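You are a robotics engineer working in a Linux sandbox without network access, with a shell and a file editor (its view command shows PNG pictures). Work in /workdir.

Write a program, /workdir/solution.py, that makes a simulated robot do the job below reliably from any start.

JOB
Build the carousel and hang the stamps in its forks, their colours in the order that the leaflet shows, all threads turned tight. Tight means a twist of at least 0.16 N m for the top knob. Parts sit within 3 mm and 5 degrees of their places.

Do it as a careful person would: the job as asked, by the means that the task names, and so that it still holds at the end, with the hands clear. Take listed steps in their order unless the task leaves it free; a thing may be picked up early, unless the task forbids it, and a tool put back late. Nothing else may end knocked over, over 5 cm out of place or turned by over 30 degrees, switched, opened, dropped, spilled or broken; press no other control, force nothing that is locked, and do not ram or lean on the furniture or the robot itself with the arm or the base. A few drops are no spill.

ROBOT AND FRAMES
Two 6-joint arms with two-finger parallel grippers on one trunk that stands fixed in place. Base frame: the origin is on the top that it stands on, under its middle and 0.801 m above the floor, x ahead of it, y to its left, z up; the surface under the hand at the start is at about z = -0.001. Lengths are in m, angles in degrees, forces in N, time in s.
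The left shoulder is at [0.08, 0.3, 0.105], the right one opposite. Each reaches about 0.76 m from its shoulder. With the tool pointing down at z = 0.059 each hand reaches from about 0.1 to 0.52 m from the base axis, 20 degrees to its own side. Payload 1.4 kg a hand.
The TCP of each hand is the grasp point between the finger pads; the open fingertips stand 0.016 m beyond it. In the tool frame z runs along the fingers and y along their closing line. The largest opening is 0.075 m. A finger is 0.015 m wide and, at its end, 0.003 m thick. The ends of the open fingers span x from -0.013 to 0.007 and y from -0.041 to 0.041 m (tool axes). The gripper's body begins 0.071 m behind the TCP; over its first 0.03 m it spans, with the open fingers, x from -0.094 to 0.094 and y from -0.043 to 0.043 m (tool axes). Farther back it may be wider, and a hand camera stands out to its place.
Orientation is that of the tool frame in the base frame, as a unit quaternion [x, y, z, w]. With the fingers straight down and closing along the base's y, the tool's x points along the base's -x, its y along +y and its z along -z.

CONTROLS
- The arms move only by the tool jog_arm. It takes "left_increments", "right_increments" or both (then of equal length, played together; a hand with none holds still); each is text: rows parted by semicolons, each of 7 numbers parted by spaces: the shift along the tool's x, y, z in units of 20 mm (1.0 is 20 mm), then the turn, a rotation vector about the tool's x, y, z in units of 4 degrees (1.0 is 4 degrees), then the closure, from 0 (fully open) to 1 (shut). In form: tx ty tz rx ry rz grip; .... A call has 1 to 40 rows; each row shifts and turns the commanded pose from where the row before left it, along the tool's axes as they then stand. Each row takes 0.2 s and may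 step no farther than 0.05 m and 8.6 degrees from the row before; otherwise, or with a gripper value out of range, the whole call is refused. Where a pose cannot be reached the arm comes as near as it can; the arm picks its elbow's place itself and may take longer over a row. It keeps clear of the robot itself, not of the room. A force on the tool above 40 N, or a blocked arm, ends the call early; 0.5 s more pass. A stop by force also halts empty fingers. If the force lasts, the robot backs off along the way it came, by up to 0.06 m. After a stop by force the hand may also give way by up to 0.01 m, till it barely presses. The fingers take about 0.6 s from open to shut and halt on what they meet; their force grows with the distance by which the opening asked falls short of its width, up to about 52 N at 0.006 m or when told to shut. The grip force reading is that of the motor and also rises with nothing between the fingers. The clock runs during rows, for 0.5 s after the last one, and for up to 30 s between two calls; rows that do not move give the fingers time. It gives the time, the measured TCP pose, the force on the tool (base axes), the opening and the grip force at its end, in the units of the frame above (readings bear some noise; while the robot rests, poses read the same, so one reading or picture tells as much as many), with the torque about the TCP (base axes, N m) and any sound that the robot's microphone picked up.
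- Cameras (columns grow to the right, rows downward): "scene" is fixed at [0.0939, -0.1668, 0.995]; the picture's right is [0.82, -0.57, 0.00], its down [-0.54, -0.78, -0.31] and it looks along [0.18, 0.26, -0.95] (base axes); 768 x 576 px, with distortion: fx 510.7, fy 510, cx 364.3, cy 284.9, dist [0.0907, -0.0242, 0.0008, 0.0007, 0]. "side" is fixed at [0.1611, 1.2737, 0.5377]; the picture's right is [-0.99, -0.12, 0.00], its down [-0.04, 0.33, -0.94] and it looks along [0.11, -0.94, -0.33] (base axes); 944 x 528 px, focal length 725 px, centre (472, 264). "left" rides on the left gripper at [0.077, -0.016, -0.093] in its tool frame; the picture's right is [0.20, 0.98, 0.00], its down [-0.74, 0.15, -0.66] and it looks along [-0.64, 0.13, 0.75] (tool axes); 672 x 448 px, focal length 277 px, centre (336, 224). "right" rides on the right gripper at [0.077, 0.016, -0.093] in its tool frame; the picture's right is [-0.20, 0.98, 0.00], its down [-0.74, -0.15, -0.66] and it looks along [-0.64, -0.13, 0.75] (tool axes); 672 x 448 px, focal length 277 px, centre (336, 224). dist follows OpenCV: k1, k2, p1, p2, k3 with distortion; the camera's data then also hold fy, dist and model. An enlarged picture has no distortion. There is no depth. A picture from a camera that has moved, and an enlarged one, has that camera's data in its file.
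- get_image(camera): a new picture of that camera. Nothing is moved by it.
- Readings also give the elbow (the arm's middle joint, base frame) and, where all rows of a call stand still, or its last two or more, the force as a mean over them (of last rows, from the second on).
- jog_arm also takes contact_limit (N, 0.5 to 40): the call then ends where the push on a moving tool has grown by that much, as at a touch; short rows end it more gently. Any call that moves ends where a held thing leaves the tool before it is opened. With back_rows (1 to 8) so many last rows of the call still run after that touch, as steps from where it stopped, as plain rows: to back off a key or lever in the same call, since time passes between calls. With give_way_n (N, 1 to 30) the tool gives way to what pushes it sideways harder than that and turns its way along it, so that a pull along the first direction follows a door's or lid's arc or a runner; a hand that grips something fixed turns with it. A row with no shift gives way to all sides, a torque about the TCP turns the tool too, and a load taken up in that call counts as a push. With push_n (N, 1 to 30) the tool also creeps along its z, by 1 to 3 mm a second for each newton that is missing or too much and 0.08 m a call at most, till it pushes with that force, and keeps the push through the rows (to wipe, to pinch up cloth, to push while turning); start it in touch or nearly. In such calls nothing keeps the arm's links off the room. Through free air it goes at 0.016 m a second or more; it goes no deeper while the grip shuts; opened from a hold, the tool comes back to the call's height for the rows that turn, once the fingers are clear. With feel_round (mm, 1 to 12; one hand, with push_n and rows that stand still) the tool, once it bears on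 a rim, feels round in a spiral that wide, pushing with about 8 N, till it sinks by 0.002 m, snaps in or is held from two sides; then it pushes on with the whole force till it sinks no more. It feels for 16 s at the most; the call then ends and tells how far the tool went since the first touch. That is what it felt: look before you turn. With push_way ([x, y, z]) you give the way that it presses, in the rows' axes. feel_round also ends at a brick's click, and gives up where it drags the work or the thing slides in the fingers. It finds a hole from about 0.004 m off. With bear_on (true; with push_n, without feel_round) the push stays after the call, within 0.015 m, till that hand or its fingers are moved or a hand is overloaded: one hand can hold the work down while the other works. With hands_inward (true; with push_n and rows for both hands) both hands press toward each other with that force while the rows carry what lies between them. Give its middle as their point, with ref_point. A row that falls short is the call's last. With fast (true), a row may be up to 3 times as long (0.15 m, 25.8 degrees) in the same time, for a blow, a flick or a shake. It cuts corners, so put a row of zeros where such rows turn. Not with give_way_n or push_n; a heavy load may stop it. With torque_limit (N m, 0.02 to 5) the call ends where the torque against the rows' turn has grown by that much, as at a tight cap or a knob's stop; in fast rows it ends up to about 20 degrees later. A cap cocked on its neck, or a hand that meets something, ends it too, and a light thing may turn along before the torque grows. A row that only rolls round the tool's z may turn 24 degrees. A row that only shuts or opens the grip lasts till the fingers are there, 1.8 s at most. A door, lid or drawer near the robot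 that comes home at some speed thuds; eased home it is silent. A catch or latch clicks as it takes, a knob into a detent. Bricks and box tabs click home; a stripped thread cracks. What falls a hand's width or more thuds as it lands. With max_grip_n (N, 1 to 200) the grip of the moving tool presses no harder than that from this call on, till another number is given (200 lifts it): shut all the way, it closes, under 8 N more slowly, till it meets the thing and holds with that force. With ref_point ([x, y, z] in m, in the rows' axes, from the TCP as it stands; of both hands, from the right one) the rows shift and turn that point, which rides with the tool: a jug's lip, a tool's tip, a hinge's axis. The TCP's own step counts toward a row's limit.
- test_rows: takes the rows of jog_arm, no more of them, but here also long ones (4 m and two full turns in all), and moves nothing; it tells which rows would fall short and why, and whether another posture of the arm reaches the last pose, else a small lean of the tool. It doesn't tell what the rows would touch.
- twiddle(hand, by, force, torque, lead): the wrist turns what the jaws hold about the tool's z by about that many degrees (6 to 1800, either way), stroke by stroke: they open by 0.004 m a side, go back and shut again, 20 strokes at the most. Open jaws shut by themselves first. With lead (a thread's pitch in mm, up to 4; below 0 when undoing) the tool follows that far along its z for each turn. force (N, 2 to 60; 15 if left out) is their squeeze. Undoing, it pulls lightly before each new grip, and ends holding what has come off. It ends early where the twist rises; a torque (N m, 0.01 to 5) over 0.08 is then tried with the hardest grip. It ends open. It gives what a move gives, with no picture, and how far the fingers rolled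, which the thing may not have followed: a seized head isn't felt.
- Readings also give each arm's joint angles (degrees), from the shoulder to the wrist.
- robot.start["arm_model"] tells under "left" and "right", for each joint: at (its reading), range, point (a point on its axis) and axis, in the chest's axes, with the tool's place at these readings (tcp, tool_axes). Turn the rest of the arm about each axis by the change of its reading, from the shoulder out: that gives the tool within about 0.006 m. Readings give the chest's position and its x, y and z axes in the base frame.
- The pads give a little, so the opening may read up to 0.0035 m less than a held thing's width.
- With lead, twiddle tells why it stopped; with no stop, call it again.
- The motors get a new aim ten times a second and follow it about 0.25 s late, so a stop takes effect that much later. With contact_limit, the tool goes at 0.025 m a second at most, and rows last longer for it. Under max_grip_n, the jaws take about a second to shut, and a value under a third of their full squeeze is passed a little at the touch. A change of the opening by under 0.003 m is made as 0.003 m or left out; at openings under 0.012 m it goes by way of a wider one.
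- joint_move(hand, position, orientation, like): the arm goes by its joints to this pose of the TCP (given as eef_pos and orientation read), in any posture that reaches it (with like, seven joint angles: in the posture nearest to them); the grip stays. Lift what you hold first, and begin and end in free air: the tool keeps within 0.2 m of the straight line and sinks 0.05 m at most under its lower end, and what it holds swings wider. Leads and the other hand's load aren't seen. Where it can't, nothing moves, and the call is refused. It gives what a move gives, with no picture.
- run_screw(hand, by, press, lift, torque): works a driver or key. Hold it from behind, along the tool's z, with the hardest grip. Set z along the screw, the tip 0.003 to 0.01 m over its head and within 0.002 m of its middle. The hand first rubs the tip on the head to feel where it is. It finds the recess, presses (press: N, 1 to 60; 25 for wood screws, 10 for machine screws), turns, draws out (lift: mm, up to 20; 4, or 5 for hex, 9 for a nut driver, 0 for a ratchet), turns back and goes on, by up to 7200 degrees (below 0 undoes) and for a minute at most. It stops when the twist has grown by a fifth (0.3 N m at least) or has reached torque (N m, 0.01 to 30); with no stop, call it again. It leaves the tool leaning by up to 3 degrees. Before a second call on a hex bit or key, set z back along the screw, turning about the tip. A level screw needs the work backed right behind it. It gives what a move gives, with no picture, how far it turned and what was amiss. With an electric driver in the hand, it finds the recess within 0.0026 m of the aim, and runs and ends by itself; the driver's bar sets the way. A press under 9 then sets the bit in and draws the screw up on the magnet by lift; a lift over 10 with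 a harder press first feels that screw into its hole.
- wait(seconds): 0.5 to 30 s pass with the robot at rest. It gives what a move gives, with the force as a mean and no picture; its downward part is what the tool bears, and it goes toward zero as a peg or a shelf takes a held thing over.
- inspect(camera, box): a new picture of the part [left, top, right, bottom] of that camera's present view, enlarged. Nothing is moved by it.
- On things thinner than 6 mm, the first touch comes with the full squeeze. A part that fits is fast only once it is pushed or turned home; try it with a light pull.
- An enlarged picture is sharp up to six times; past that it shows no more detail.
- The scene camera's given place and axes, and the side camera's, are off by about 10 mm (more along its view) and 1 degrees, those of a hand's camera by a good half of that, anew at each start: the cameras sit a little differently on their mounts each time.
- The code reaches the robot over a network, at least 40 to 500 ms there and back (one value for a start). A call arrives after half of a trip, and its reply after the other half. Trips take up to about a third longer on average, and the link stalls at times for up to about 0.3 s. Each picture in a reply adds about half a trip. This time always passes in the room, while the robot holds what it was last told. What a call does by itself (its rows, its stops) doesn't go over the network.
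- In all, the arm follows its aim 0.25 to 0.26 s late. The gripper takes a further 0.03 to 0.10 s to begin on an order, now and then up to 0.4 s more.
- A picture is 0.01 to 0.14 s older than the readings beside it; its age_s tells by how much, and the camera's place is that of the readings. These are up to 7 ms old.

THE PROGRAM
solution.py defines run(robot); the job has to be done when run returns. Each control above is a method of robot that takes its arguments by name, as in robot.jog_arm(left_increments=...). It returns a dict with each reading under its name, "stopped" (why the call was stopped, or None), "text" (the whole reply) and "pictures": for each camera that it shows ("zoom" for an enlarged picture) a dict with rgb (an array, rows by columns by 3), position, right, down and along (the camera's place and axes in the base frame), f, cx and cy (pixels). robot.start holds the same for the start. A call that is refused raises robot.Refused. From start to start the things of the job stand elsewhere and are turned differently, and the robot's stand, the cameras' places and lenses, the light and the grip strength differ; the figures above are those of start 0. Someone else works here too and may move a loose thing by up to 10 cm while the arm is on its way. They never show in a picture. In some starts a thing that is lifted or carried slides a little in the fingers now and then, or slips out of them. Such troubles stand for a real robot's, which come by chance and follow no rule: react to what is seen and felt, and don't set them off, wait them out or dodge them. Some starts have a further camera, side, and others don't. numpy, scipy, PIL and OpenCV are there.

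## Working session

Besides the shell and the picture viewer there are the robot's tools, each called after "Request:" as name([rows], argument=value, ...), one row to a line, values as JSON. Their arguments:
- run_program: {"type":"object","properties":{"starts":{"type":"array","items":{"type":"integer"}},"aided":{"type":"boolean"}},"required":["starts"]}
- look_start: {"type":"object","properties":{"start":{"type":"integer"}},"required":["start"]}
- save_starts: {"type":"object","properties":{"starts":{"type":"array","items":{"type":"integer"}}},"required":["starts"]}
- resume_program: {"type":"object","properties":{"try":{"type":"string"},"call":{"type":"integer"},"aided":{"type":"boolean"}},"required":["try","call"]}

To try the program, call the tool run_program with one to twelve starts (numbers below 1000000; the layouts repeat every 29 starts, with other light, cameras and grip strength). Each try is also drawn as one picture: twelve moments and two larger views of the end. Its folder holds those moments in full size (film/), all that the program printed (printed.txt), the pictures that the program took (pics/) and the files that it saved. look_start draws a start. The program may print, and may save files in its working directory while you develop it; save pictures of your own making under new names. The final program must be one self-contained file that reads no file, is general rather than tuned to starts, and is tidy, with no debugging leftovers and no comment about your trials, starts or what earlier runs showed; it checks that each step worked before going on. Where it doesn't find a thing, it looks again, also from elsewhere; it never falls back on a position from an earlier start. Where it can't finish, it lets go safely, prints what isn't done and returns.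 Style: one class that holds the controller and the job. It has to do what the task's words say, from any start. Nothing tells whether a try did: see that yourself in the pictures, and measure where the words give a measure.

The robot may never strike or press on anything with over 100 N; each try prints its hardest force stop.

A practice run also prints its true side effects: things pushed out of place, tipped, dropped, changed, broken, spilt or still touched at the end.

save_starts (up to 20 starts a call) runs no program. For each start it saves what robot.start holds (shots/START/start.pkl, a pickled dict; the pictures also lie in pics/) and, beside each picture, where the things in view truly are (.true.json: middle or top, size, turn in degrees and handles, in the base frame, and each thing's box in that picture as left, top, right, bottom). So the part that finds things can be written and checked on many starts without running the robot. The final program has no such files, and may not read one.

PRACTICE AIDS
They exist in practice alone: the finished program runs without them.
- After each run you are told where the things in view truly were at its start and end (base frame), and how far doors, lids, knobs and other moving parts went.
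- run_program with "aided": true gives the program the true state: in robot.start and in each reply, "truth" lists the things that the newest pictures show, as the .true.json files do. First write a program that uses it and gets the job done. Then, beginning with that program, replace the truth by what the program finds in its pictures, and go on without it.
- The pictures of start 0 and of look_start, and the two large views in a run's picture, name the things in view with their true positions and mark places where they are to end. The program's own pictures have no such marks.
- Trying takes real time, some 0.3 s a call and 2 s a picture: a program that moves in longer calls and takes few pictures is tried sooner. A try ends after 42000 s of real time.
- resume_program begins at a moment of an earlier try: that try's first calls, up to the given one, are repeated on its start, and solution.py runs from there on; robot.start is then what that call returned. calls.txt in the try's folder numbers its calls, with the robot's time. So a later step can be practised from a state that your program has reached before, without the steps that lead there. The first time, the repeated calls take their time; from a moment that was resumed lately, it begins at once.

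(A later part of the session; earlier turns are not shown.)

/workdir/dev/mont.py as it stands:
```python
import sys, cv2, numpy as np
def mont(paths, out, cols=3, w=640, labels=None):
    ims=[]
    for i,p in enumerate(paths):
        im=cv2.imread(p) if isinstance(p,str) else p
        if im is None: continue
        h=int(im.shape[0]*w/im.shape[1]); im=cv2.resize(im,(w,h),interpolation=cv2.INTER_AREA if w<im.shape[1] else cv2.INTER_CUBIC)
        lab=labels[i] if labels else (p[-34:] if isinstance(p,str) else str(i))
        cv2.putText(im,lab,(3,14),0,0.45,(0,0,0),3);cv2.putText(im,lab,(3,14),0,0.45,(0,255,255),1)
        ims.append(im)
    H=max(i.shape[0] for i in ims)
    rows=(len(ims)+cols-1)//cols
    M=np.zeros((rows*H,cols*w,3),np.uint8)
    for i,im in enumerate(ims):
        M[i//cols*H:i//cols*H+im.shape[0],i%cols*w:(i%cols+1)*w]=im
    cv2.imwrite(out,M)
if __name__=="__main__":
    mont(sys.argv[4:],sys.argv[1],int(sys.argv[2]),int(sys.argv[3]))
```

```bash
cd /workdir && cat src/50_handle.py
```

```text
    # ------------------------------------------------------------------- planning

    def stack_height(self):
        return BOSS + sum(STACK[thing.kind] for thing in self.held_by(self.foot))

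    def rod_goals(self, thing):
        """Where a part may be let go on the rod: as low as the gripper's body allows."""
        height, period = self.stack_height(), KINDS[thing.kind].period or 10
        falls = [ROD_TOP - 0.004 - height] if thing.kind == "knob" else np.arange(0.001, 0.056, 0.006)
        first = bearing(self.foot.pose[:3, 3] - arm_base("left")) + period / 2
        return [Record(pose=shift(self.foot.pose[:3, 3] + (height + fall) * UP) @ turn(UP, first + yaw),
                       cost=fall / 0.01 + abs(wrap(yaw, period)) / 10, spin=0,
                       entry=(ROD_TOP + 0.018 - height - fall) * UP, exit=(0.06, 0.005))
                for yaw in range(0, 360, 10) for fall in falls if height + fall < ROD_TOP - 0.003]

    def fork_goals(self, stamp):
        """Where a stamp may be hung, each with the spin that its wheel needs beforehand."""
        wheel = self.part(stamp.kind.replace("stamp", "wheel"))
        colours, period = self.order[wheel.kind], KINDS[wheel.kind].period
        forks, spins, goals = range(0, 360, period), [0], []
        for other in self.held_by(wheel):
            steps = colours.index(stamp.paint) - colours.index(other.paint)
            forks, spins = [other.goal.fork + steps * period], range(-150, 181, 30)
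        bother = 30 if in_hand(stamp) else 4
        for fork, spin, side in product(forks, spins, (90, -90)):
            seat = shift(FORK_RADIUS[wheel.kind] * heading(fork) + (PLATE - UNDER_HEAD) * UP)
            seat = seat @ turn(UP, fork + side)
            frame = upright(self.pose_of(wheel)) @ turn(UP, spin)
            goals.append(Record(pose=frame @ seat, cost=bother * bool(spin) + abs(spin) / 50, spin=spin,
                                entry=0.034 * frame[:3, :3] @ heading(fork) + RAISED * UP,
                                exit=(0.025, 0.03), wheel=wheel, fork=fork, seat=seat))
        return goals

    def goals(self, thing):
        return self.rod_goals(thing) if thing.kind in STACK else self.fork_goals(thing)

    def plan(self, thing, goals, any_grip=True):
        """The best hand, grasp and goal for bringing a thing to one of the goals, or None."""
        if in_hand(thing):
            as_held = 0, 0, self.tool(thing.holder), thing.pose
            return self.plan_with(thing, goals, thing.grip, [as_held])
        pose = self.pose_of(thing)
        plans = (self.plan_with(thing, goals, grip, grasps_for(thing.kind, pose, grip))
                 for grip in grips_for(thing.kind, pose)[:None if any_grip and not thing.holder else 1])
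        return next(filter(None, plans), None)

    def plan_with(self, thing, goals, grip, ways):
        """The cheapest way to take a grip and reach a goal with room all round, or None."""
        @lru_cache(maxsize=None)
        def obstacles(hand, spin):
            body = goals[0].wheel if spin else self.foot
            with self.supposing(body, body.holder, self.pose_of(body) @ turn(UP, spin)):
                return self.obstacles(hand, [thing] + self.fitted() * (thing is self.foot), True)

        @lru_cache(maxsize=None)
        def crowding(hand, joints, opening, spin, grasp):
            load = grasp is not None and Record(kind=thing.kind, pose=grasps[grasp])
            gap = self.clearance(hand, np.array(joints), obstacles(hand, spin), opening, load)
            return (max(0.018 - gap, 0) / 0.007) ** 2 if gap > (0.003 if held else 0.0055) else np.inf

        held, best = in_hand(thing), Record(cost=np.inf)
        reaches = lru_cache(maxsize=None)(self.reaches)
        grasp_costs, openings, tools, grasps = map(np.array, zip(*ways))
        taking = np.array([picking_path(tool) for tool in tools])
        seats = np.array([goal.pose for goal in goals]) @ inv(grasps)[:, None]
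        entries = np.array([shift(goal.entry) for goal in goals])
        placing = np.stack([seats, entries @ seats, withdrawn(seats, *goals[0].exit)], 2)
        goal_costs = obliqueness(seats, entries[:, :3, 3]) + [goal.cost for goal in goals]
        for hand in [thing.holder] if held else [hand for hand in SIDE if not self.load(hand)]:
            take, place = self.joints_for(hand, taking), self.joints_for(hand, placing)
            costs = (strain(place, 4 * held) + self.dislike(hand, place)).max(-1) + goal_costs
            if not held:
                costs += (grasp_costs + (strain(take) + self.dislike(hand, take)).max(-1))[:, None]
            for i, j in zip(*np.unravel_index(np.argsort(costs, axis=None), costs.shape)):
                cost = costs[i, j]
                if cost >= best.cost:
                    break
                approach = [] if held else take[i]
                checks = [(joints, openings[i], 0, None) for joints in approach]
                checks += [(joints, grip.width + RELEASE, goals[j].spin, grasp)
                           for joints, grasp in zip(place[i, j], (None, i, None))]
                for joints, *state in checks:
                    if cost < best.cost:
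                        cost += crowding(hand, tuple(joints.round(1)), *state)
                lowest_first = [*approach[::-1], place[i, j, 0]]
                if cost < best.cost and all(reaches(hand, tuple(joints)) for joints in lowest_first):
                    best = Record(cost=cost, hand=hand, thing=thing, tool=tools[i], grasp=grasps[i],
                                  grip=grip, opening=openings[i], goal=goals[j])
        return best if best.cost < np.inf else None

    # -------------------------------------------------------------------- picking

    def see(self, hand, thing):
        """Measure a thing with a hand's camera. Tell whether it was there."""
        shape = shape_of(thing.kind)
        point = apply(self.pose_of(thing), shape.middle)
        return bool(self.measure([hand], thing, [], point, min(shape.size + 0.018, 0.075)))

    def pick(self, plan, lift=0.04):
        """Take a thing as planned and lift it, unless it turns out to stand on its other end."""
        hand, thing, arm, grip = plan.hand, plan.thing, self.arms[plan.hand], plan.grip
        thing.grip = grip
        self.rest(OTHER[hand])
        self.go(hand, self.joints_for(hand, picking_path(plan.tool)[0]), plan.opening)
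        self.put(thing, thing.holder, plan.tool @ plan.grasp)
        spot = apply(self.pose_of(thing), grip.height * UP)
        for stage in (1, 2):
            if not self.see(hand, thing):
                thing.misses.append(apply(self.pose_of(thing), KINDS[thing.kind].spot * UP))
                raise RuntimeError(f"the {thing.name} is not where it was")
            if lean(inv(plan.tool @ plan.grasp) @ self.pose_of(thing)) > 90:
                return
            path = picking_path(shift(apply(self.pose_of(thing), grip.height * UP) - spot) @ plan.tool)
            arm.way_out = path[stage - 1::-1]
            if not self.steer(hand, path[stage], slack=3 - stage):
                raise RuntimeError(f"the hand met something on its way to the {thing.name}")
        self.set_opening(hand, 0)
        if not self.holds(hand, thing):
            self.set_opening(hand, plan.opening)
            raise RuntimeError(f"the fingers missed the {thing.name}")
        self.put(thing, hand, self.pose_of(thing))
        thing.misses, arm.way_out = [], [shift(lift * UP) @ path[2]]
        self.back_out(hand)
        if not self.see(hand, thing):
            raise RuntimeError(f"the {thing.name} lies askew in the fingers")

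    def let_go(self, hand, goal):
        self.release(hand)
        self.arms[hand].way_out = [withdrawn(self.tool(hand), *goal.exit)]
        with suppress(RuntimeError):
            self.back_out(hand)

    @contextmanager
    def placing(self, thing, goal):
        """Carry a thing to a goal's entry. Let go at the end, also if it slipped in by itself."""
        hand, grasp = thing.holder, thing.pose
        self.rest(OTHER[hand])
        self.go(hand, self.joints_for(hand, shift(goal.entry) @ goal.pose @ inv(grasp)))
        self.see(hand, thing)
        if norm(offset(grasp, thing.pose) / GRASP_PLAY) > 1 and not self.plan(thing, [goal]):
            raise RuntimeError(f"the {thing.name} has shifted in the fingers")
        try:
            yield hand
        except RuntimeError:
            if self.load(hand):
                raise
        self.let_go(hand, goal)

    # ------------------------------------------------------------ parts on the rod

    def rod_top(self):
        return apply(self.foot.pose, ROD_TOP * UP)

    def watch(self, hand, point):
        """Bring a free hand's camera to where it sees a point from nearby."""
        outward = SIDE[hand] * bearing(point - arm_base(hand))
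        obstacles, distance, choices = self.obstacles(hand), norm((point - arm_base(hand))[:2]), []
        gaps, asides, tilts = (0.15, 0.19, 0.23, 0.11), (0, 15, -15, 30, -30, 42), (48, 40, 56)
        for gap, aside, tilt in product(gaps, asides, tilts):
            joints = posture(hand, outward + aside, max(distance - gap, 0.15), point[2] + 0.035, tilt)
            room = self.clearance(hand, joints, obstacles, FULL_OPENING)
            if joint_margin(joints) > 4 and room > 0.02:
                faults = np.abs([gap - 0.16, aside, tilt - 47, max(0.04 - room, 0)])
                cost = sum(faults / (0.03, 20, 20, 0.004)) + self.dislike(hand, joints)
                choices.append((cost, tuple(joints)))
        for _, joints in sorted(choices)[:6]:
            with suppress(RuntimeError):
                return self.go(hand, np.array(joints), FULL_OPENING)

    def on_axis(self, thing, height):
        """The tool's pose that holds its load on the rod's axis at a height."""
        on_foot = upright(inv(self.foot.pose) @ self.pose_of(thing))
        on_foot[:3, 3] = height * UP
        return self.foot.pose @ on_foot @ inv(thing.pose)

    def sight_rod(self, hand, thing):
        """Measure a held part against the rod's top, and return its pose in the foot's frame."""
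        below = self.held_by(self.foot) if thing.kind == "knob" else []
        parts = [self.foot] + [other for other in below if other.kind == "small wheel"]
        seen = self.measure([hand, OTHER[hand]], thing, parts, self.rod_top(), 0.055)
        if thing not in seen or len(seen) < 2:
            raise RuntimeError(f"the {thing.name} is not seen at the rod")
        return inv(self.foot.pose) @ self.pose_of(thing)

    def centre_over_rod(self, hand, thing):
        """Bring a held part's bore right over the rod's top."""
        for number in range(8):
            seen = self.sight_rod(hand, thing)
            if number and norm(seen[:2, 3]) < (0.7 + 0.1 * number) * MM and lean(seen) < 1.2:
                return
            self.steer(hand, self.on_axis(thing, ROD_TOP + 0.005), 0.003)
        raise RuntimeError(f"the {thing.name} does not come to rest over the rod")

    def let_down(self, hand, thing, low, stride):
        """Lower a part along the rod. Where it catches, lift it and try a little to one side."""
        high, left = self.height_of(thing), self.tool(hand)[:3, 1]
        for ahead, aside in WIGGLES:
            wiggle = shift((aside * left + ahead * np.cross(left, UP)) * MM)
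            for height in np.linspace(high, low, int(abs(high - low) / stride) + 2):
                went = self.glide(hand, wiggle @ self.on_axis(thing, height), stride / 2)
                if not went or self.height_of(thing) > height + 0.0025 + stride / 6:
                    high = self.height_of(thing) + 0.005
                    break
            else:
                return True
        return False

    def slide_on(self, thing, goal):
        """Put a held part over the rod and let it down to its place."""
        low = (goal.pose - self.foot.pose)[2, 3]
        with self.placing(thing, goal) as hand:
            self.watch(OTHER[hand], self.rod_top())
            self.centre_over_rod(hand, thing)
            self.arms[hand].way_out = [shift(0.012 * UP) @ self.tool(hand)]
            self.let_down(hand, thing, max(low, ROD_TOP - 0.008), 0.0035)
            seen = self.sight_rod(hand, thing)
            if seen[2, 3] > max(low, ROD_TOP - 0.006) + 0.003 or norm(seen[:2, 3]) > 0.0025:
                raise RuntimeError(f"the {thing.name} did not go over the rod")
            for height, stride in ((SHOULDER - 0.006, 0.0035), (low, 0.015)):
                if low < ROD_TOP - 0.008 and not self.let_down(hand, thing, max(low, height), stride):
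                    if self.height_of(thing) > min(low + 0.02, SHOULDER - 0.004):
                        raise RuntimeError(f"the {thing.name} sticks on the rod")
        self.put_on_rod(thing, ROD_TOP - 0.005 if thing.kind == "knob" else self.stack_height())
        self.confirm_on_rod([hand, OTHER[hand]], thing)

    def put_on_rod(self, thing, height):
        self.put(thing, self.foot, upright(self.pose_of(thing)))
        thing.pose[:3, 3] = height * UP

    def confirm_on_rod(self, cameras, thing):
        """Check that one of the cameras sees a part on the rod where it is believed to sit."""
        height, thing.doubtful = thing.pose[2, 3], True
        for camera in cameras:
            view = self.look(camera, apply(self.pose_of(thing), STACK[thing.kind] * UP), 0.055)
            match = self.match(view, thing)
            if match.score > 0.52 and norm(match.step[:3]) < 0.009 and lean(match.pose) < 6:
                self.put(thing, self.foot, match.pose)
                self.put_on_rod(thing, height)
                thing.doubtful = False
                return
        raise RuntimeError(f"the {thing.name} is not in its place")

    # ------------------------------------------------------------------- the knob

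    def at_knob(self, facing, tilt, up=0):
        point = apply(self.pose_of(self.part("knob")), (GRIPS["knob"].height + up) * UP)
        return tool_pose(point, facing, tilt) @ inv(shift(GRIPS["knob"].point))

    def best_stroke(self):
        """The hand, the tilt and the clockwise facings of the longest stroke on the knob."""
        strokes = []
        for hand, tilt in product(SIDE, (28, 34, 40, 46)):
            obstacles = self.obstacles(hand, [self.part("knob")], True)
            middle, facings = bearing(self.foot.pose[:3, 3] - arm_base(hand)), set()
            for way in (1, -1):
                for facing in middle + way * np.arange(0, 61, 7.5):
                    joints, above = (self.joints_for(hand, self.at_knob(facing, tilt, up))
                                     for up in (0, 0.03))
                    if (min(joint_margin(joints), joint_margin(above) + 5) < 8
                            or self.clearance(hand, joints, obstacles, 0.04) < 0.012):
                        break
                    facings.add(facing)
            reach = norm(self.foot.pose[:3, 3] - arm_base(hand))
< truncated lines 265-304 >
...   hand, tilt, facings = self.best_stroke()
        arm, running = self.arms[hand], []
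        self.rest(OTHER[hand])
        self.go(hand, self.joints_for(hand, self.at_knob(facings[0], tilt, 0.03)))
        arm.way_out = [self.tool(hand)]
        for _ in range(70):
            left, friction = self.thread_left(hand), np.percentile(running or [0], 40)
            if len(running) > 3 and running[-1] > friction + 0.75 * TIGHT:
                slowly = np.linspace(facings[0], facings[0] - 18, 7)
                twist = np.median(self.stroke(hand, tilt, slowly, 11, 1)[2:]) - friction
                self.glide(hand, self.at_knob(facings[0], tilt))
                if twist > 1.6 * TIGHT:
                    self.tight = min(left, self.thread_left(hand)) < 0.002
                    break
            running += self.stroke(hand, tilt, facings, 6, len(facings) if left > 0.0015 else 4)
            way_back = [self.joints_for(hand, self.at_knob(facing, tilt)) for facing in facings[::-1]]
            self.play(hand, way_back, 0.06)
        self.back_out(hand)
        if not self.tight:
            raise RuntimeError("the knob does not go tight")

    # ------------------------------------------------------------------ the stamps

    def at_fork(self, stamp, goal, out, up):
        """The tool's pose that holds a stamp so far outside and above its seat."""
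        wheel = self.pose_of(goal.wheel)
        head = upright(wheel @ goal.seat @ shift(UNDER_HEAD * UP))
        away = out * unit(wheel[:3, :3] @ heading(goal.fork) * (1, 1, 0)) + up * UP
        return shift(away) @ head @ shift(-UNDER_HEAD * UP) @ inv(stamp.pose)

    def sight_fork(self, cameras, stamp, goal):
        """Measure a stamp against its wheel, and return the step from its seat to where it is."""
        head = shift(UNDER_HEAD * UP)
        point = (apply(self.pose_of(stamp), 0.036 * UP) * 2 + self.pose_of(goal.wheel)[:3, 3]) / 3
        if len(self.measure(cameras, stamp, [goal.wheel], point, 0.07)) < 2:
            raise RuntimeError(f"the {stamp.name} is not seen at the {goal.wheel.name}")
        return offset(goal.seat @ head, inv(self.pose_of(goal.wheel)) @ self.pose_of(stamp) @ head)

    def lower_into_fork(self, hand, stamp, goal):
        """Bring a held stamp's neck up against the inner end of its fork, and its head down on it."""
        self.arms[hand].way_out = [self.at_fork(stamp, goal, out, RAISED) for out in (0, 0.034)]
        self.sight_fork([hand], stamp, goal)
        self.steer(hand, self.at_fork(stamp, goal, SEATED, 0.003), 0.003)
        self.glide(hand, self.at_fork(stamp, goal, SEATED - MM, 0.0005), 0.002)

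    def put_in_fork(self, stamp, goal):
        self.put(stamp, goal.wheel, self.pose_of(stamp))
        stamp.goal, stamp.doubtful, self.stirred = goal, True, True

    def confirm_hung(self, cameras, stamp):
        """Check that a stamp hangs in its fork. It is left doubtful if it needs setting straight."""
        goal = stamp.goal
        miss = self.sight_fork(cameras, stamp, goal)
        if norm(miss[:3]) > 0.016:
            raise RuntimeError(f"the {stamp.name} is not in its fork")
        camera = inv(self.pose_of(goal.wheel)) @ self.camera_pose(cameras[0])
        sight = apply(stamp.pose, UNDER_HEAD * UP) - camera[:3, 3]
        outward = (miss[:3] - sight * miss[2] / min(sight[2], -0.03)) @ heading(goal.fork)
        errors = outward / 0.0019, norm(miss[:3]) / 0.006, norm(miss[3:5]) / 4, abs(miss[5]) / 3.3
        stamp.doubtful = max(errors) > 1 + 0.1 * stamp.rounds
        stamp.rounds += stamp.doubtful

    def hang(self, stamp, goal):
        """Slide a held stamp's neck into its fork from outside, and let its head down on it."""
        with self.placing(stamp, goal) as hand:
            for _ in range(2):
                if abs(self.sight_fork([hand], stamp, goal)[:3] @ heading(goal.fork + 90)) > 0.016:
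                    raise RuntimeError(f"the {goal.wheel.name} has turned")
                self.steer(hand, self.at_fork(stamp, goal, 0.025, RAISED), 0.004)
            self.arms[hand].way_out = [self.tool(hand)]
            self.glide(hand, self.at_fork(stamp, goal, 0.0015, RAISED), 0.003)
            self.lower_into_fork(hand, stamp, goal)
        self.put_in_fork(stamp, goal)
        self.inspections = 0
        self.confirm_hung([hand], stamp)

    def leading_plan(self, stamp, spin):
        return self.plan(stamp, [goal for goal in self.fork_goals(stamp)
                                 if goal.spin == spin and goal.seat[:3, 0] @ stamp.pose[:3, 0] > 0])

    def lead_round(self, stamps, spin):
        """Take one of the hanging stamps, spin its wheel by it and set it straight in its fork."""
        plans = [self.leading_plan(stamp, spin) for stamp in stamps]
        plan = min(filter(None, plans), key=lambda plan: plan.cost, default=None)
        if plan is None:
            return False
        hand, stamp, goal = plan.hand, plan.thing, plan.goal
        try:
            self.pick(plan, 0.005)
            self.sight_fork([hand], stamp, goal)
            if not self.plan(stamp, [goal]):
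                raise RuntimeError(f"the {stamp.name} has turned in the fingers")
            start, axis = self.at_fork(stamp, goal, 0.0025, 0.005), self.foot.pose[:3, 3]
            self.play(hand, [self.joints_for(hand, turn(UP, angle, axis) @ start)
                             for angle in np.linspace(0, spin, abs(spin) // 3 + 1)])
            place = (inv(self.pose_of(goal.wheel)) @ self.pose_of(stamp))[:3, 3]
            goal.wheel.pose = goal.wheel.pose @ turn(UP, bearing(place) - goal.fork)
            self.lower_into_fork(hand, stamp, goal)
        finally:
            self.let_go(hand, goal)
            self.put_in_fork(stamp, goal)
        self.confirm_hung([hand], stamp)
        return True

    def spin_wheel(self, wheel, spin):
        """Spin a wheel by an angle, or as far toward it as one grasp allows. Tell whether one did."""
        spins = [int(np.clip(spin, -most, most)) for most in (90, 60, 30)]
        return any(self.lead_round(self.held_by(wheel), spin) for spin in spins)

    def straighten(self, stamp):
        """Set a hanging stamp straight, or spin it toward where a hand can do so."""
        def within_reach(spin):
            with self.supposing(wheel, self.foot, self.pose_of(wheel) @ turn(UP, spin)):
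                return self.leading_plan(stamp, 0)

        wheel = stamp.holder
        if not self.lead_round([stamp], 0):
            spin = next(filter(within_reach, (60, -60, 90, -90, 120, -120, 150, -150, 180)), None)
            if not (spin and self.spin_wheel(wheel, spin)):
                stamp.doubtful = False

    def inspect_stamps(self):
        """Measure the hanging stamps from three sides, as later work may have turned them."""
        self.stirred, self.inspections = False, self.inspections + 1
        self.park()
        self.review_carousel()
        for hand in SIDE:
            self.watch(hand, apply(self.foot.pose, self.stack_height() * UP))
        for stamp in [thing for thing in self.fitted() if "stamp" in thing.kind]:
            try:
                self.confirm_hung(["scene", *SIDE], stamp)
            except RuntimeError:
                stamp.pose = stamp.goal.seat

    # ------------------------------------------------------------- setting aside

    def free_places(self, thing):
        """The best places on the work top that look flat and have room, each after its cost."""
        size = shape_of(thing.kind).size
        grid = np.array(list(product(np.arange(0.16, 0.42, 0.02), np.arange(-0.42, 0.5, 0.02), [0.0])))
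        tree = cKDTree(np.vstack([apply(self.pose_of(other), shape_of(other.kind).cloud)[:, :2]
                                  for other in self.known() if other is not thing]))
        room = np.min([tree.query(grid[:, :2])[0], norm(grid - self.foot.pose[:3, 3], axis=1) - 0.09]
                      + [distance_to(self.fixtures, grid + up * UP) for up in (0, 0.13)], 0) - size
        self.park()
        uneven = uneven_places(self.look("scene", np.array([0.28, 0.04, 0]), 0.45))
        flat = np.array([cKDTree(points[::3]).query(grid)[0] for points in uneven])
        costs = (np.maximum(0.1 - room, 0) / 0.015 + norm(grid - (0.25, 0, 0), axis=1) / 0.08
                 + (1, 2, 3) @ (np.maximum(size + 0.02 - flat, 0) / 0.025 + 4 * (flat < 0.022)))
        places = []
        for k in np.argsort(costs):
            if room[k] > 0.015 and all(norm(grid[k] - other) > 0.08 for _, other in places):
                places.append((costs[k], grid[k]))
        return places[:6]

    def table_goals(self, thing, places, rest):
        """The ways to set a thing down at the places. Laying it adds the cost of standing it up."""
        goals, lying = [], is_lying(rest)
        for (cost, place), yaw in product(places, range(0, 360, 20 if lying else 10)):
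            goals.append(table_goal(shift(place + BOARD * UP) @ turn(UP, yaw) @ rest, cost))
            if lying:
                with self.supposing(thing, None, goals[-1].pose):
                    plan = self.plan(thing, self.table_goals(thing, [(0, place)], np.eye(4)), False)
                goals[-1].cost += plan.cost if plan else 30
        return goals

    def set_aside(self, thing, to_be_fitted=False):
        """Stand a thing at a free place, if asked at one from which it can be fitted.

        What cannot be stood up at once is laid there. Tell whether it could be done.
        """
        def fits_from(place):
            with self.supposing(thing, None, shift(place)):
                if to_be_fitted:
                    return self.plan(thing, self.goals(thing))
                return self.stays_in_reach(thing)

        if not thing.holder and not self.can_lift(thing):
            return False
        places = self.free_places(thing)
        places = [pair for pair in places if fits_from(pair[1])] or places * bool(thing.holder)
        kind, pose = thing.kind, self.pose_of(thing)
        tipped = turn(self.frame_of(thing.holder)[:3, 1], -90 * (lean(pose) > 140)) @ pose
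        rests = [np.eye(4), nearest_rest(kind, tipped), set_down(kind, pose)]
        if kind == "knob" and is_lying(pose):
            rests.insert(1, set_down(kind, turn(np.cross(UP, pose[:3, 2]), RIGHTING) @ upright(pose)))
        for rest in rests if places else ():
            goals = self.table_goals(thing, places, rest)
            plan = self.plan(thing, goals)
            if plan:
                if not thing.holder:
                    self.pick(plan)
                    plan = thing.holder and self.plan(thing, goals)
                if plan:
                    self.put_down(thing, plan.goal)
                return True
        return False

    def make_room(self, thing):
        """Move the carousel or a neighbour away from a loose thing. Tell whether one was moved."""
        if thing.holder:
            return False
        others = [other for other in self.loose() if other.pose is not None]
        places = [apply(other.pose, shape_of(other.kind).middle) * (1, 1, 0) for other in others]
        place = places[others.index(thing)]
        if norm(place - self.foot.pose[:3, 3]) < 1.25 * WHEEL_ROOM:
            self.shift_foot(places)
            return True
        gaps = norm(places - place, axis=1)
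        return any(self.set_aside(others[k]) for k in gaps.argsort()[1:]
                   if gaps[k] < 0.12 and others[k].kind not in FORKS)

    def can_lift(self, thing):
        return bool(self.plan(thing, [table_goal(self.pose_of(thing), 0, 0)]))

    def stays_in_reach(self, thing):
        """Whether a loose thing can still be lifted when the carousel has grown to its full size."""
        sweep = self.new_thing("sweep", None)
        sweep.pose = self.foot.pose
        try:
            return self.can_lift(thing)
        finally:
            self.things.remove(sweep)

    def put_down(self, thing, goal):
        """Lower a held thing till the work top bears it, and let go."""
        with self.placing(thing, goal) as hand:
            for height in np.arange(0.005, -0.015, -0.002):
                tool = shift(height * UP) @ goal.pose @ inv(thing.pose)
                if not self.glide(hand, tool, 0.005):
                    raise RuntimeError(f"the {hand} arm cannot get down to the work top")
                if height < 0 and self.tool(hand)[2, 3] > tool[2, 3] + 0.0025:
                    break
        if lean(thing.pose) < 2 * RIGHTING:
            thing.pose = upright(thing.pose)
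        if not self.see(hand, thing):
            raise RuntimeError(f"the {thing.name} did not stay where it was put")

    def headroom(self, places, neighbours=()):
        """How much room a carousel has at the places, from fixtures, shoulders and neighbours."""
        return np.min([distance_to(self.fixtures, places + up * UP) for up in (0.1, 0.135, 0.2)]
                      + [norm(places - arm_base(hand), axis=-1) - 0.148 for hand in SIDE]
                      + [norm(places - neighbour, axis=-1) - 0.015 for neighbour in neighbours], 0)

    def foot_goals(self, neighbours):
        """The best places near the foot that look flat and have room for the wheels."""
        here, ticks = self.foot.pose[:3, 3], np.linspace(-0.1, 0.1, 21)
        self.park()
        view, grid = self.look("scene", here, 0.2), here + block(ticks, ticks, [0])
        uneven = uneven_places(view)[2]
        for thing in [self.foot] + self.fitted():
            uneven = uneven[~hidden(uneven, view.eye, thing.kind, self.pose_of(thing), 0.008)]
        bumps = cKDTree(uneven).query_ball_point(grid, 0.066, return_length=True)
        lack = np.maximum(1.3 * WHEEL_ROOM - self.headroom(grid, neighbours), 0)
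        costs = np.sqrt(bumps) + lack / 0.004 + norm(grid - here, axis=1) / 0.02
        return [table_goal(shift(grid[k]), costs[k], 0.04) for k in costs.argsort()[:8]]

    def shift_foot(self, neighbours=()):
        """Take the carousel by its rod or its tight knob, and stand it where it has more room."""
        foot, here = self.foot, self.foot.pose[:3, 3]
        grip = grips_for("knob" if self.tight else "foot", foot.pose)[0]
        grip.height = max(GRIPS["foot"].height, self.stack_height() + GRIPS["knob"].height)
        ways = grasps_for("foot", foot.pose, grip)
        plan = self.plan_with(foot, self.foot_goals(neighbours), grip, ways)
        if plan is None:
            raise RuntimeError("the foot is cramped and cannot be moved")
        try:
            self.pick(plan, 0.012)
            tool = shift(plan.goal.pose[:3, 3] - here) @ plan.tool
            self.steer(plan.hand, shift(0.003 * UP) @ tool, 0.004)
            self.glide(plan.hand, shift(-0.003 * UP) @ tool, 0.002)
        finally:
            place = apply(self.tool(plan.hand), grip.point) if foot.holder else foot.pose[:3, 3]
            self.let_go(plan.hand, plan.goal)
            foot.pose = shift(place * (1, 1, 0))
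        self.take_stock()
```

```bash
cd /workdir && diff -r dev/src_050 src; cat dev/e17.py
```

```text
diff -r dev/src_050/00_head.py src/00_head.py
104c104
< RAISED, SEATED = 0.009, -0.001
---
> RAISED, SEATED = 0.009, -0.0025
diff -r dev/src_050/10_shapes.py src/10_shapes.py
148c148
<     return 2 * np.abs(y[(z < 0.014) & (x < 0.009) & (x > z - 0.02)]).max()
---
>     return 2 * np.abs(y[(z < 0.014) & (x < 0.009) & (x > z - 0.02)]).max(initial=0)
diff -r dev/src_050/40_sense.py src/40_sense.py
104,105c104,105
<         Where that is poor, a held thing may have slid or swung in the fingers, a wheel may have
<         rocked on the rod, and the loose knob may stand on its other end.
---
>         Where that is poor, a held thing may have slid, spun or swung in the fingers, a wheel may
>         have rocked on the rod, and the loose knob may stand on its other end.
122,123c122,125
<         if held:
<             swings = np.outer(sorted(range(-42, 43, 7), key=abs), hinge)
---
>         swings = np.outer(sorted(range(-42, 43, 7), key=abs), hinge)
>         if thing.kind in FORKS and thing.holder == view.camera:
>             stages = [(spins, [swing / 2], [0]) for swing in swings] + [(spins, swings, [0])]
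>         elif held:
diff -r dev/src_050/50_handle.py src/50_handle.py
54c54
<                 return self.obstacles(hand, [thing], True)
---
>                 return self.obstacles(hand, [thing] + self.fitted() * (thing is self.foot), True)
342a343
>         """Bring a held stamp's neck up against the inner end of its fork, and its head down on it."""
346c347
<         self.glide(hand, self.at_fork(stamp, goal, SEATED, 0.0005), 0.002)
---
>         self.glide(hand, self.at_fork(stamp, goal, SEATED - MM, 0.0005), 0.002)
350c351
<         stamp.goal, stamp.doubtful = goal, True
---
>         stamp.goal, stamp.doubtful, self.stirred = goal, True, True
362c363
<         stamp.doubtful = max(errors) > 1 + 0.15 * stamp.rounds
---
>         stamp.doubtful = max(errors) > 1 + 0.1 * stamp.rounds
376c377
<         self.stirred, self.inspections = True, 0
---
>         self.inspections = 0
409d409
<         self.stirred = True
503,511c503,514
<         """Set aside a neighbour that may be in the way of lifting a thing. Tell whether one was."""
<         def gap(other):
<             places = [apply(self.pose_of(one), shape_of(one.kind).middle) for one in (thing, other)]
<             return norm(places[0] - places[1])
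< 
<         others = [other for other in self.loose()
<                   if other.pose is not None and other is not thing and other.kind not in FORKS]
<         return not thing.holder and any(self.set_aside(other) for other in sorted(others, key=gap)
<                                         if gap(other) < 0.12)
---
>         """Move the carousel or a neighbour away from a loose thing. Tell whether one was moved."""
>         if thing.holder:
>             return False
>         others = [other for other in self.loose() if other.pose is not None]
>         places = [apply(other.pose, shape_of(other.kind).middle) * (1, 1, 0) for other in others]
>         place = places[others.index(thing)]
>         if norm(place - self.foot.pose[:3, 3]) < 1.25 * WHEEL_ROOM:
>             self.shift_foot(places)
>             return True
>         gaps = norm(places - place, axis=1)
>         return any(self.set_aside(others[k]) for k in gaps.argsort()[1:]
>                    if gaps[k] < 0.12 and others[k].kind not in FORKS)
539,540c542,543
<     def headroom(self, places):
<         """How much room a carousel has at the places, from the fixtures and the arms' shoulders."""
---
>     def headroom(self, places, neighbours=()):
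>         """How much room a carousel has at the places, from fixtures, shoulders and neighbours."""
542c545,546
<                       + [norm(places - arm_base(hand), axis=-1) - 0.148 for hand in SIDE], 0)
---
>                       + [norm(places - arm_base(hand), axis=-1) - 0.148 for hand in SIDE]
>                       + [norm(places - neighbour, axis=-1) - 0.015 for neighbour in neighbours], 0)
544,546c548,550
<     def shift_foot(self):
<         """Take the foot by its rod and stand it nearby, on a flat place with room for the wheels."""
<         foot, here, ticks = self.foot, self.foot.pose[:3, 3], np.linspace(-0.1, 0.1, 21)
---
>     def foot_goals(self, neighbours):
>         """The best places near the foot that look flat and have room for the wheels."""
>         here, ticks = self.foot.pose[:3, 3], np.linspace(-0.1, 0.1, 21)
550c554,555
<         uneven = uneven[~hidden(uneven, view.eye, "foot", foot.pose, 0.008)]
---
>         for thing in [self.foot] + self.fitted():
>             uneven = uneven[~hidden(uneven, view.eye, thing.kind, self.pose_of(thing), 0.008)]
552c557
<         lack = np.maximum(1.3 * WHEEL_ROOM - self.headroom(grid), 0)
---
>         lack = np.maximum(1.3 * WHEEL_ROOM - self.headroom(grid, neighbours), 0)
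554,555c559,567
<         goals = [table_goal(shift(grid[k]), costs[k], 0.04) for k in costs.argsort()[:8]]
<         plan = self.plan(foot, goals)
---
>         return [table_goal(shift(grid[k]), costs[k], 0.04) for k in costs.argsort()[:8]]
> 
>     def shift_foot(self, neighbours=()):
>         """Take the carousel by its rod or its tight knob, and stand it where it has more room."""
>         foot, here = self.foot, self.foot.pose[:3, 3]
>         grip = grips_for("knob" if self.tight else "foot", foot.pose)[0]
>         grip.height = max(GRIPS["foot"].height, self.stack_height() + GRIPS["knob"].height)
>         ways = grasps_for("foot", foot.pose, grip)
>         plan = self.plan_with(foot, self.foot_goals(neighbours), grip, ways)
563a576
>             place = apply(self.tool(plan.hand), grip.point) if foot.holder else foot.pose[:3, 3]
565c578
<             foot.pose = shift(apply(foot.pose, foot.grip.height * UP) * (1, 1, 0))
---
>             foot.pose = shift(place * (1, 1, 0))
diff -r dev/src_050/60_job.py src/60_job.py
155c155
<         elif self.stirred and self.inspections < 2 and "stamp" not in step:
---
>         elif self.stirred and self.inspections < 3 and "stamp" not in step:
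import resource
RESUME = None
PATIENCE = 12
_hang = Dev.hang
def hang(s, stamp, goal):
    n = sum('stamp' in t.kind for t in s.fitted()); done = vars(s).setdefault('done', set())
    if n in (4, 5, 8) and n not in done:
        done.add(n); hand = stamp.holder; s.rest(OTHER[hand])
        s.go(hand, s.joints_for(hand, shift(goal.entry) @ goal.pose @ inv(stamp.pose)))
        log('SOUND inject', stamp.name, (s.pose_of(stamp)[:3, 3] * 1000).round()); s.set_opening(hand, 0.05)
    _hang(s, stamp, goal)
    if n in (2, 7) and n not in done:
        done.add(n); p = s.foot.pose[:3, 3] * (1, 1, 0) + 0.1 * heading(180 if n == 2 else 0); log('FORCED SHIFT'); s.shift_foot([p] + [apply(o.pose, shape_of(o.kind).middle) * (1, 1, 0) for o in s.loose()])
Dev.hang = hang
_shift = Dev.shift_foot
def shift_foot(s, *a):
    try: _shift(s, *a)
    finally: log('SHIFTED', (s.foot.pose[:3, 3] * 1000).round(), [t['centre'] for t in TAP.truth if t['name'] in ('carousel foot', 'large wheel', 'top knob')])
Dev.shift_foot = shift_foot
def run(robot):
    b = begin(robot, RESUME)
    try:
        b.build(); b.finish()
    except Exception: traceback.print_exc(file=sys.stdout)
    log('END', resource.getrusage(resource.RUSAGE_SELF).ru_maxrss // 1024, 'MB')
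```

```bash
cd /workdir && cat dev/R; echo; sed -n 108,315p runs/052_start54/log.txt | cut -c1-190 | grep -v -E "^\s+(meas|see)" | head -150
```

```text
#!/bin/bash
# usage: R runprefix from to [grep -v pattern]
/workdir/dev/L $1 | grep -v "find .* True\|shows${4:+\\|$4}" | awk -F'[][ ]' -v a=$2 -v b=$3 '{n=$2+0; if(n>0) l=n} l>=a && l<=b' | cut -c1-150

[577 t551 c74] PICK blue stamp left cost 4.0 grip 60/16 pick -20/28 place -83/28 [234. 426.  69.] [358. 210.  44.] 0
[580 t557 c74]  see blue stamp [0.77] [ 1.  -1.2  2.2 -0.4 -0.4 -0.1]
[582 t560 c74]  see blue stamp [0.76] [ 0.7  0.6 -0.1  0.   0.2 -0.1]
[588 t566 c75]  see blue stamp [0.78] [0.8 0.4 0.3 0.2 0.2 0.1]
[591 t570 c75] SOUND inject blue stamp [357. 246.  52.]
Looking again: the blue stamp slipped out of the fingers.
[597 t581 c75]  turn large wheel 0
[598 t581 c76]  shows red stamp True [0.81]
[598 t581 c76]  shows orange stamp True [0.83]
[598 t581 c76]  shows yellow stamp True [0.66]
[598 t581 c76]  shows black stamp True [0.63]
[609 t581 c77] find green stamp True (array([230.55, 513.49,  36.25]), 0)
[610 t581 c78] find blue stamp True (array([438.  , 232.26,  11.26]), 88)
[611 t581 c78] find white stamp True (array([365.9 , 512.84,  39.55]), 0)
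[612 t581 c78] find purple stamp True (array([295.93, 464.38,  37.31]), 0)
[613 t581 c79] find teal stamp True (array([232.58, 297.43,  35.43]), 1)
[614 t581 c79] find pink stamp True (array([353.47, 390.51,  38.06]), 1)
[615 t581 c79] find small wheel True (array([ 383.08, -218.74,   13.33]), 0)
[616 t581 c79] find tube True (array([ 276.35, -147.59,   38.  ]), 0)
[617 t581 c80] find knob True (array([177.13, 130.03,  16.53]), 0)
[644 t590 c82] PICK black stamp left cost 12.6 grip 60/16 pick -50/38 place 39/38 [294. 175. 109.] [328.  76.  44.] 90
[648 t602 c82]  see black stamp [0.71] [ 1.8 -2.  -1.   0.4 -0.5  0.4]
[650 t604 c82]  see black stamp [0.74] [ 0.3 -0.6  0.   0.2  0.1  0.3]
[654 t607 c82]  see black stamp [0.74] [-0.5  0.3  0.4 -0.3  0.6 -0.3]
[655 t607 c83]  fork [-2.2  0.7  0.5] [0.5 1.6 0.9] [0.74, 0.68] true r0.0 yaw 0.0
[657 t615 c84]  fork [4.1 1.4 3.5] [1.4 1.5 0.9] [0.78, 0.68] true r5.8 yaw 0.0
[663 t622 c84]  fork [-1.1 -1.1  0.5] [ 0.2  0.4 -1.9] [0.76, 0.71] true r-0.9 yaw -2.0
[670 t624 c85] PICK green stamp left cost 3.3 grip 60/16 pick 10/28 place -47/28 [227. 513.  69.] [321. 198.  44.] 0
[673 t632 c85]  see green stamp [0.76] [ 0.9  0.   2.4 -0.1 -0.5  0. ]
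[675 t634 c85]  see green stamp [0.76] [ 0.7 -0.2  0.1  0.1 -0.  -0.4]
[681 t640 c86]  see green stamp [0.78] [ 1.1 -0.3  0.4  0.3  0.4 -0.2]
[685 t646 c86]  see green stamp [0.76] [-0.4  0.9  0.8 -0.9 -0.4 -0.5]
[686 t646 c86]  fork [35.8 -0.5  4.9] [-0.3  1.   0.4] [0.76, 0.74] true r38.7 yaw 1.0
[688 t648 c87]  fork [25.3  0.8  8.1] [-0.4  1.6 -1. ] [0.77, 0.71] true r28.4 yaw 0.0
[691 t652 c88]  fork [5.4 0.9 8.7] [-0.8  1.4 -0.3] [0.76, 0.71] true r6.2 yaw 1.0
[699 t661 c88]  fork [-1.5 -0.1 -0.5] [-0.1  0.7  0.1] [0.76, 0.73] true r-1.5 yaw 0.0
[703 t671 c90] PICK foot left cost 2.5 grip 170/16 pick -30/42 place -30/42 [360. 140. 167.] [322. 139.  -1.] 0
[707 t680 c90]  see foot [0.63] [ 0.9 -1.5 -0.2  0.2  1.   0.1]
[709 t681 c90]  see foot [0.59] [ 2.1 -0.5  0.2  0.2 -0.5 -0.1]
[713 t685 c91]  see foot [0.67] [ 1.7 -1.4  0.6 -2.1 -2.  -0.2]
[723 t703 c92]  turn large wheel 3
[724 t703 c93]  shows red stamp True [0.77]
[724 t703 c93]  shows orange stamp True [0.62]
[724 t703 c93]  shows yellow stamp True [0.7]
[724 t703 c93]  shows green stamp True [0.59]
[724 t703 c93]  shows black stamp True [0.68]
[738 t706 c94] find blue stamp True (array([438.01, 232.29,  11.22]), 88)
[739 t706 c95] find white stamp True (array([365.86, 512.76,  39.67]), 0)
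[740 t706 c95] find purple stamp True (array([296.  , 464.58,  36.95]), 0)
[741 t706 c96] find teal stamp True (array([232.58, 297.45,  35.38]), 1)
[742 t706 c96] find pink stamp True (array([353.47, 390.48,  38.1 ]), 1)
[743 t706 c96] find small wheel True (array([ 383.09, -218.74,   13.33]), 0)
[744 t706 c97] find tube True (array([ 276.31, -147.57,   38.1 ]), 0)
[745 t706 c97] find knob True (array([177.14, 130.03,  16.53]), 0)
[745 t706 c97] SHIFTED [318. 145.  -1.] [[0.316, 0.147, 0.095], [0.316, 0.147, 0.091], [0.176, 0.132, 0.009]]
Looking again: the blue stamp cannot be brought to its place.
[766 t714 c101]  turn large wheel 0
[767 t714 c101]  shows red stamp True [0.76]
[767 t714 c102]  shows orange stamp True [0.61]
[767 t714 c102]  shows yellow stamp True [0.71]
[767 t714 c102]  shows green stamp True [0.61]
[767 t714 c102]  shows black stamp True [0.71]
[779 t714 c103] find blue stamp True (array([438.12, 232.25,  11.23]), 88)
[780 t714 c104] find white stamp True (array([366.05, 512.99,  39.35]), 0)
[781 t714 c104] find purple stamp True (array([296.01, 464.62,  36.88]), 0)
[782 t714 c104] find teal stamp True (array([232.57, 297.4 ,  35.54]), 1)
[783 t714 c105] find pink stamp True (array([353.44, 390.4 ,  38.23]), 1)
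[784 t714 c105] find small wheel True (array([ 383.16, -218.79,   13.06]), 0)
[785 t714 c106] find tube True (array([ 276.35, -147.58,   37.95]), 0)
[786 t714 c106] find knob True (array([177.14, 130.03,  16.54]), 0)
Looking again: the blue stamp cannot be brought to its place.
[804 t729 c110]  turn large wheel 0
[805 t729 c112]  shows red stamp True [0.77]
[805 t729 c112]  shows orange stamp True [0.63]
[805 t729 c112]  shows yellow stamp True [0.71]
[805 t729 c112]  shows green stamp True [0.61]
[805 t729 c112]  shows black stamp True [0.7]
[817 t729 c113] find blue stamp True (array([438.11, 232.26,  11.22]), 88)
[818 t729 c114] find white stamp True (array([366.04, 512.97,  39.37]), 0)
[819 t729 c114] find purple stamp True (array([295.98, 464.53,  37.02]), 0)
[820 t729 c115] find teal stamp True (array([232.56, 297.39,  35.58]), 1)
[821 t729 c115] find pink stamp True (array([353.48, 390.48,  38.05]), 1)
[822 t729 c115] find small wheel True (array([ 383.15, -218.78,   13.1 ]), 0)
[823 t729 c116] find tube True (array([ 276.31, -147.56,   38.28]), 0)
[824 t729 c116] find knob True (array([177.14, 130.02,  16.54]), 0)
Looking again: the blue stamp cannot be brought to its place.
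[844 t745 c120]  turn large wheel 0
[845 t745 c121]  shows red stamp True [0.76]
[845 t745 c121]  shows orange stamp True [0.62]
[845 t745 c121]  shows yellow stamp True [0.72]
[845 t745 c121]  shows green stamp True [0.61]
[845 t745 c121]  shows black stamp True [0.7]
[857 t745 c122] find blue stamp True (array([438.08, 232.26,  11.23]), 88)
[858 t745 c123] find white stamp True (array([366.08, 513.05,  39.22]), 0)
[859 t745 c123] find purple stamp True (array([296.  , 464.58,  36.93]), 0)
[860 t745 c124] find teal stamp True (array([232.54, 297.36,  35.65]), 1)
[861 t745 c124] find pink stamp True (array([353.46, 390.43,  38.15]), 1)
[862 t745 c124] find small wheel True (array([ 383.08, -218.74,   13.34]), 0)
[863 t745 c125] find tube True (array([ 276.33, -147.57,   37.92]), 0)
[864 t745 c125] find knob True (array([177.13, 130.02,  16.53]), 0)
Looking again: the blue stamp cannot be brought to its place.
[881 t760 c128]  turn large wheel 0
[882 t760 c129]  shows red stamp True [0.76]
[882 t760 c129]  shows orange stamp True [0.61]
[882 t760 c129]  shows yellow stamp True [0.72]
[882 t760 c129]  shows green stamp True [0.6]
[882 t760 c129]  shows black stamp True [0.69]
[894 t760 c131] find blue stamp True (array([438.1 , 232.26,  11.23]), 88)
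[895 t760 c132] find white stamp True (array([365.74, 512.53,  40.1 ]), 0)
[896 t760 c132] find purple stamp True (array([296.02, 464.64,  36.82]), 0)
[897 t760 c132] find teal stamp True (array([232.58, 297.44,  35.44]), 1)
[898 t760 c132] find pink stamp True (array([353.45, 390.44,  38.17]), 1)
[899 t760 c133] find small wheel True (array([ 383.07, -218.73,   13.38]), 0)
[900 t760 c133] find tube True (array([ 276.36, -147.59,   37.95]), 0)
[901 t760 c133] find knob True (array([177.13, 130.02,  16.53]), 0)
Looking again: the blue stamp cannot be brought to its place.
[918 t774 c137]  turn large wheel 0
[919 t774 c137]  shows red stamp True [0.77]
[919 t774 c137]  shows orange stamp True [0.61]
[919 t774 c138]  shows yellow stamp True [0.71]
[919 t774 c138]  shows green stamp True [0.61]
[919 t774 c138]  shows black stamp True [0.69]
[931 t774 c139] find blue stamp True (array([438.11, 232.26,  11.22]), 88)
[932 t774 c140] find white stamp True (array([365.75, 512.52,  40.08]), 0)
[933 t774 c140] find purple stamp True (array([295.97, 464.51,  37.05]), 0)
[934 t774 c140] find teal stamp True (array([232.57, 297.42,  35.48]), 1)
[935 t774 c141] find pink stamp True (array([353.49, 390.54,  37.99]), 1)
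[936 t774 c141] find small wheel True (array([ 383.19, -218.8 ,   12.98]), 0)
[937 t774 c142] find tube True (array([ 276.33, -147.58,   37.96]), 0)
[938 t774 c142] find knob True (array([177.14, 130.02,  16.54]), 0)
Looking again: the blue stamp cannot be brought to its place.
[955 t788 c145]  turn large wheel 0
[956 t788 c146]  shows red stamp True [0.76]
[956 t788 c146]  shows orange stamp True [0.62]
[956 t788 c146]  shows yellow stamp True [0.71]
[956 t788 c146]  shows green stamp True [0.6]
[956 t788 c147]  shows black stamp True [0.7]
[968 t788 c148] find blue stamp True (array([438.11, 232.27,  11.22]), 88)
[969 t788 c149] find white stamp True (array([366.01, 512.92,  39.48]), 0)
[970 t788 c149] find purple stamp True (array([296.02, 464.63,  36.87]), 0)
[971 t788 c149] find teal stamp True (array([232.55, 297.36,  35.63]), 1)
[972 t788 c150] find pink stamp True (array([353.47, 390.46,  38.11]), 1)
[973 t788 c150] find small wheel True (array([ 383.14, -218.77,   13.14]), 0)
[974 t788 c150] find tube True (array([ 276.35, -147.59,   37.93]), 0)
[975 t788 c151] find knob True (array([177.13, 130.03,  16.54]), 0)
Looking again: the blue stamp cannot be brought to its place.
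[991 t803 c154]  turn large wheel 0
[992 t803 c155]  shows red stamp True [0.76]
[992 t803 c155]  shows orange stamp True [0.61]
[992 t803 c155]  shows yellow stamp True [0.71]
```

```bash
cd /workdir && ls runs/052_start54 runs/052_start54/film | head -50; cat dev/off.py
```

```text
runs/052_start54:
calls.txt
film
film.png
joints.txt
log.txt
mark_0153.pkl
mark_0200.pkl
mark_0250.pkl
mark_0265.pkl
mark_0308.pkl
mark_0332.pkl
mark_0350.pkl
mark_0368.pkl
mark_0386.pkl
mark_0404.pkl
mark_0472.pkl
mark_0515.pkl
mark_0532.pkl
mark_0562.pkl
mark_0589.pkl
mark_0618.pkl
mark_0664.pkl
mark_0682.pkl
mark_0700.pkl
mark_0746.pkl
mark_0787.pkl
mark_0825.pkl
mark_0865.pkl
mark_0902.pkl
mark_0939.pkl
mark_0976.pkl
mark_1013.pkl
mark_1048.pkl
mark_1084.pkl
mark_1125.pkl
marks.txt
match.txt
ov
pics
printed.txt
replies.txt
solution.py
views

runs/052_start54/film:
00_0s.png
01_41s.png
02_73s.png
03_116s.png
import sys,pickle,time,glob,os
os.environ['OPENBLAS_NUM_THREADS']='1'
sys.path.insert(0,'/workdir/dev')
for _f in sorted(glob.glob('/workdir/src/*.py')): pass
exec(compile(''.join(open(_f).read() for _f in sorted(glob.glob('/workdir/src/*.py'))),'src','exec'))
from mont import mont
np.set_printoptions(suppress=True,precision=2,linewidth=170)
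def draw(view,kind,pose,screens=(),im=None,col=(0,255,0),above=-1,count=400):
    if im is None: im=(255*(view.rgb[...,::-1]/255.)**0.75).astype('u1').copy()
    p,px,n=outline(view,kind,pose,screens,count,above)
    for u in px: cv2.circle(im,tuple(np.round((u-0.5)*16).astype(int)),10,col,-1,cv2.LINE_AA,4)
    return im
def crop(im,px,pad=20,asp=1.0):
    lo=px.min(0)-pad;hi=px.max(0)+pad;c=(lo+hi)/2;h=max((hi-lo)[1],(hi-lo)[0]/asp)
    return cv2.getRectSubPix(im,(int(h*asp),int(h)),(float(c[0]),float(c[1])))
def readpose(r,h):
    T=shift(r[h+'_eef_pos']);T[:3,:3]=Rotation.from_quat(r[h+'_orientation']).as_matrix(); return T
def kind_of_truth(t):
    return {'carousel foot':'foot','spacer tube':'tube','top knob':'knob','large wheel':'large wheel','small wheel':'small wheel'}.get(t['name']) or (('large stamp' if sorted(t['size'])[1]>0.034 else 'small stamp') if t['name']=='office stamp' else None)
def truth_pose(t): return shift([*t['centre'][:2],t['foot_top_z'][0]])@turn(UP,t['yaw'])
def lv(run,n):
    d=pickle.load(open(f'/workdir/runs/{run}/views/{n:04d}.pkl','rb')); d['rgb']=cv2.imdecode(d['rgb'],1); return studied(Record(**d))
U6=np.array([1000,1000,1000,1,1,1])
class _R:
    class Refused(Exception): pass
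class _U(pickle.Unpickler):
    def find_class(s,m,n):
        try: return super().find_class(m,n)
        except Exception: return _R.Refused
def load_mark(run,n,cls=None):
    state,start,_=_U(open(f'/workdir/runs/{run}/mark_{n:04d}.pkl','rb')).load()
    b=object.__new__(cls or CarouselBuilder); b.robot=_R(); b.robot.start=start; vars(b).update(state)
    for t in b.things: vars(t).setdefault('moves',0); vars(t).setdefault('grip',GRIPS.get(t.kind))
    b.fixtures=refix(b.fixtures)
    for h,a in b.arms.items(): vars(a).setdefault('setbacks',[]); vars(a).setdefault('errand',parked(h))
    vars(b).setdefault('machines',np.array([-UP])); vars(b).setdefault('pegs',[]); vars(b).setdefault('calibrations',1); vars(b).setdefault('stirred',False); vars(b).setdefault('inspections',0); b.notes=[]; b.dist=0; return b
import re
def at(run,mark,n):
    b=load_mark(run,mark); 
    for l in open(f'runs/{run}/replies.txt'):
        if int(l.split()[0])>n: break
        if 'left_eef_pos' in l: last=l
    for h in SIDE:
        for k in ('_eef_pos','_orientation','_width'): b.reply[h+k]=eval(re.search(h+k+r': (\[.*?\]|[\d.]+)',last)[1])
    return b

from scipy.spatial import HalfspaceIntersection
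from scipy.optimize import linprog
def corners(pl):
    r=linprog([0,0,0,-1],A_ub=np.c_[pl[:,:3],np.ones(len(pl))],b_ub=-pl[:,3],bounds=[(None,None)]*4); return HalfspaceIntersection(pl,r.x[:3]).intersections
def refix(fx):
    if len(fx)!=10: return fx
    pl=fx[5]; c=corners(pl); ax=-pl[pl[:,0].argmin(),:3]; ay=np.cross(UP,ax); o=c[(c@(ax+ay+UP)).argmin()]+0.02*ax+0.125*ay
    D=shift(o+0.125*UP); D[:3,:3]=np.c_[-ay,UP,-ax]; return robot_fixtures(np.eye(4))+desk_fixtures(D)
def atn(run,n): return at(run,max(int(l.split()[0]) for l in open(f'/workdir/runs/{run}/marks.txt') if int(l.split()[0])<=n),n)
```

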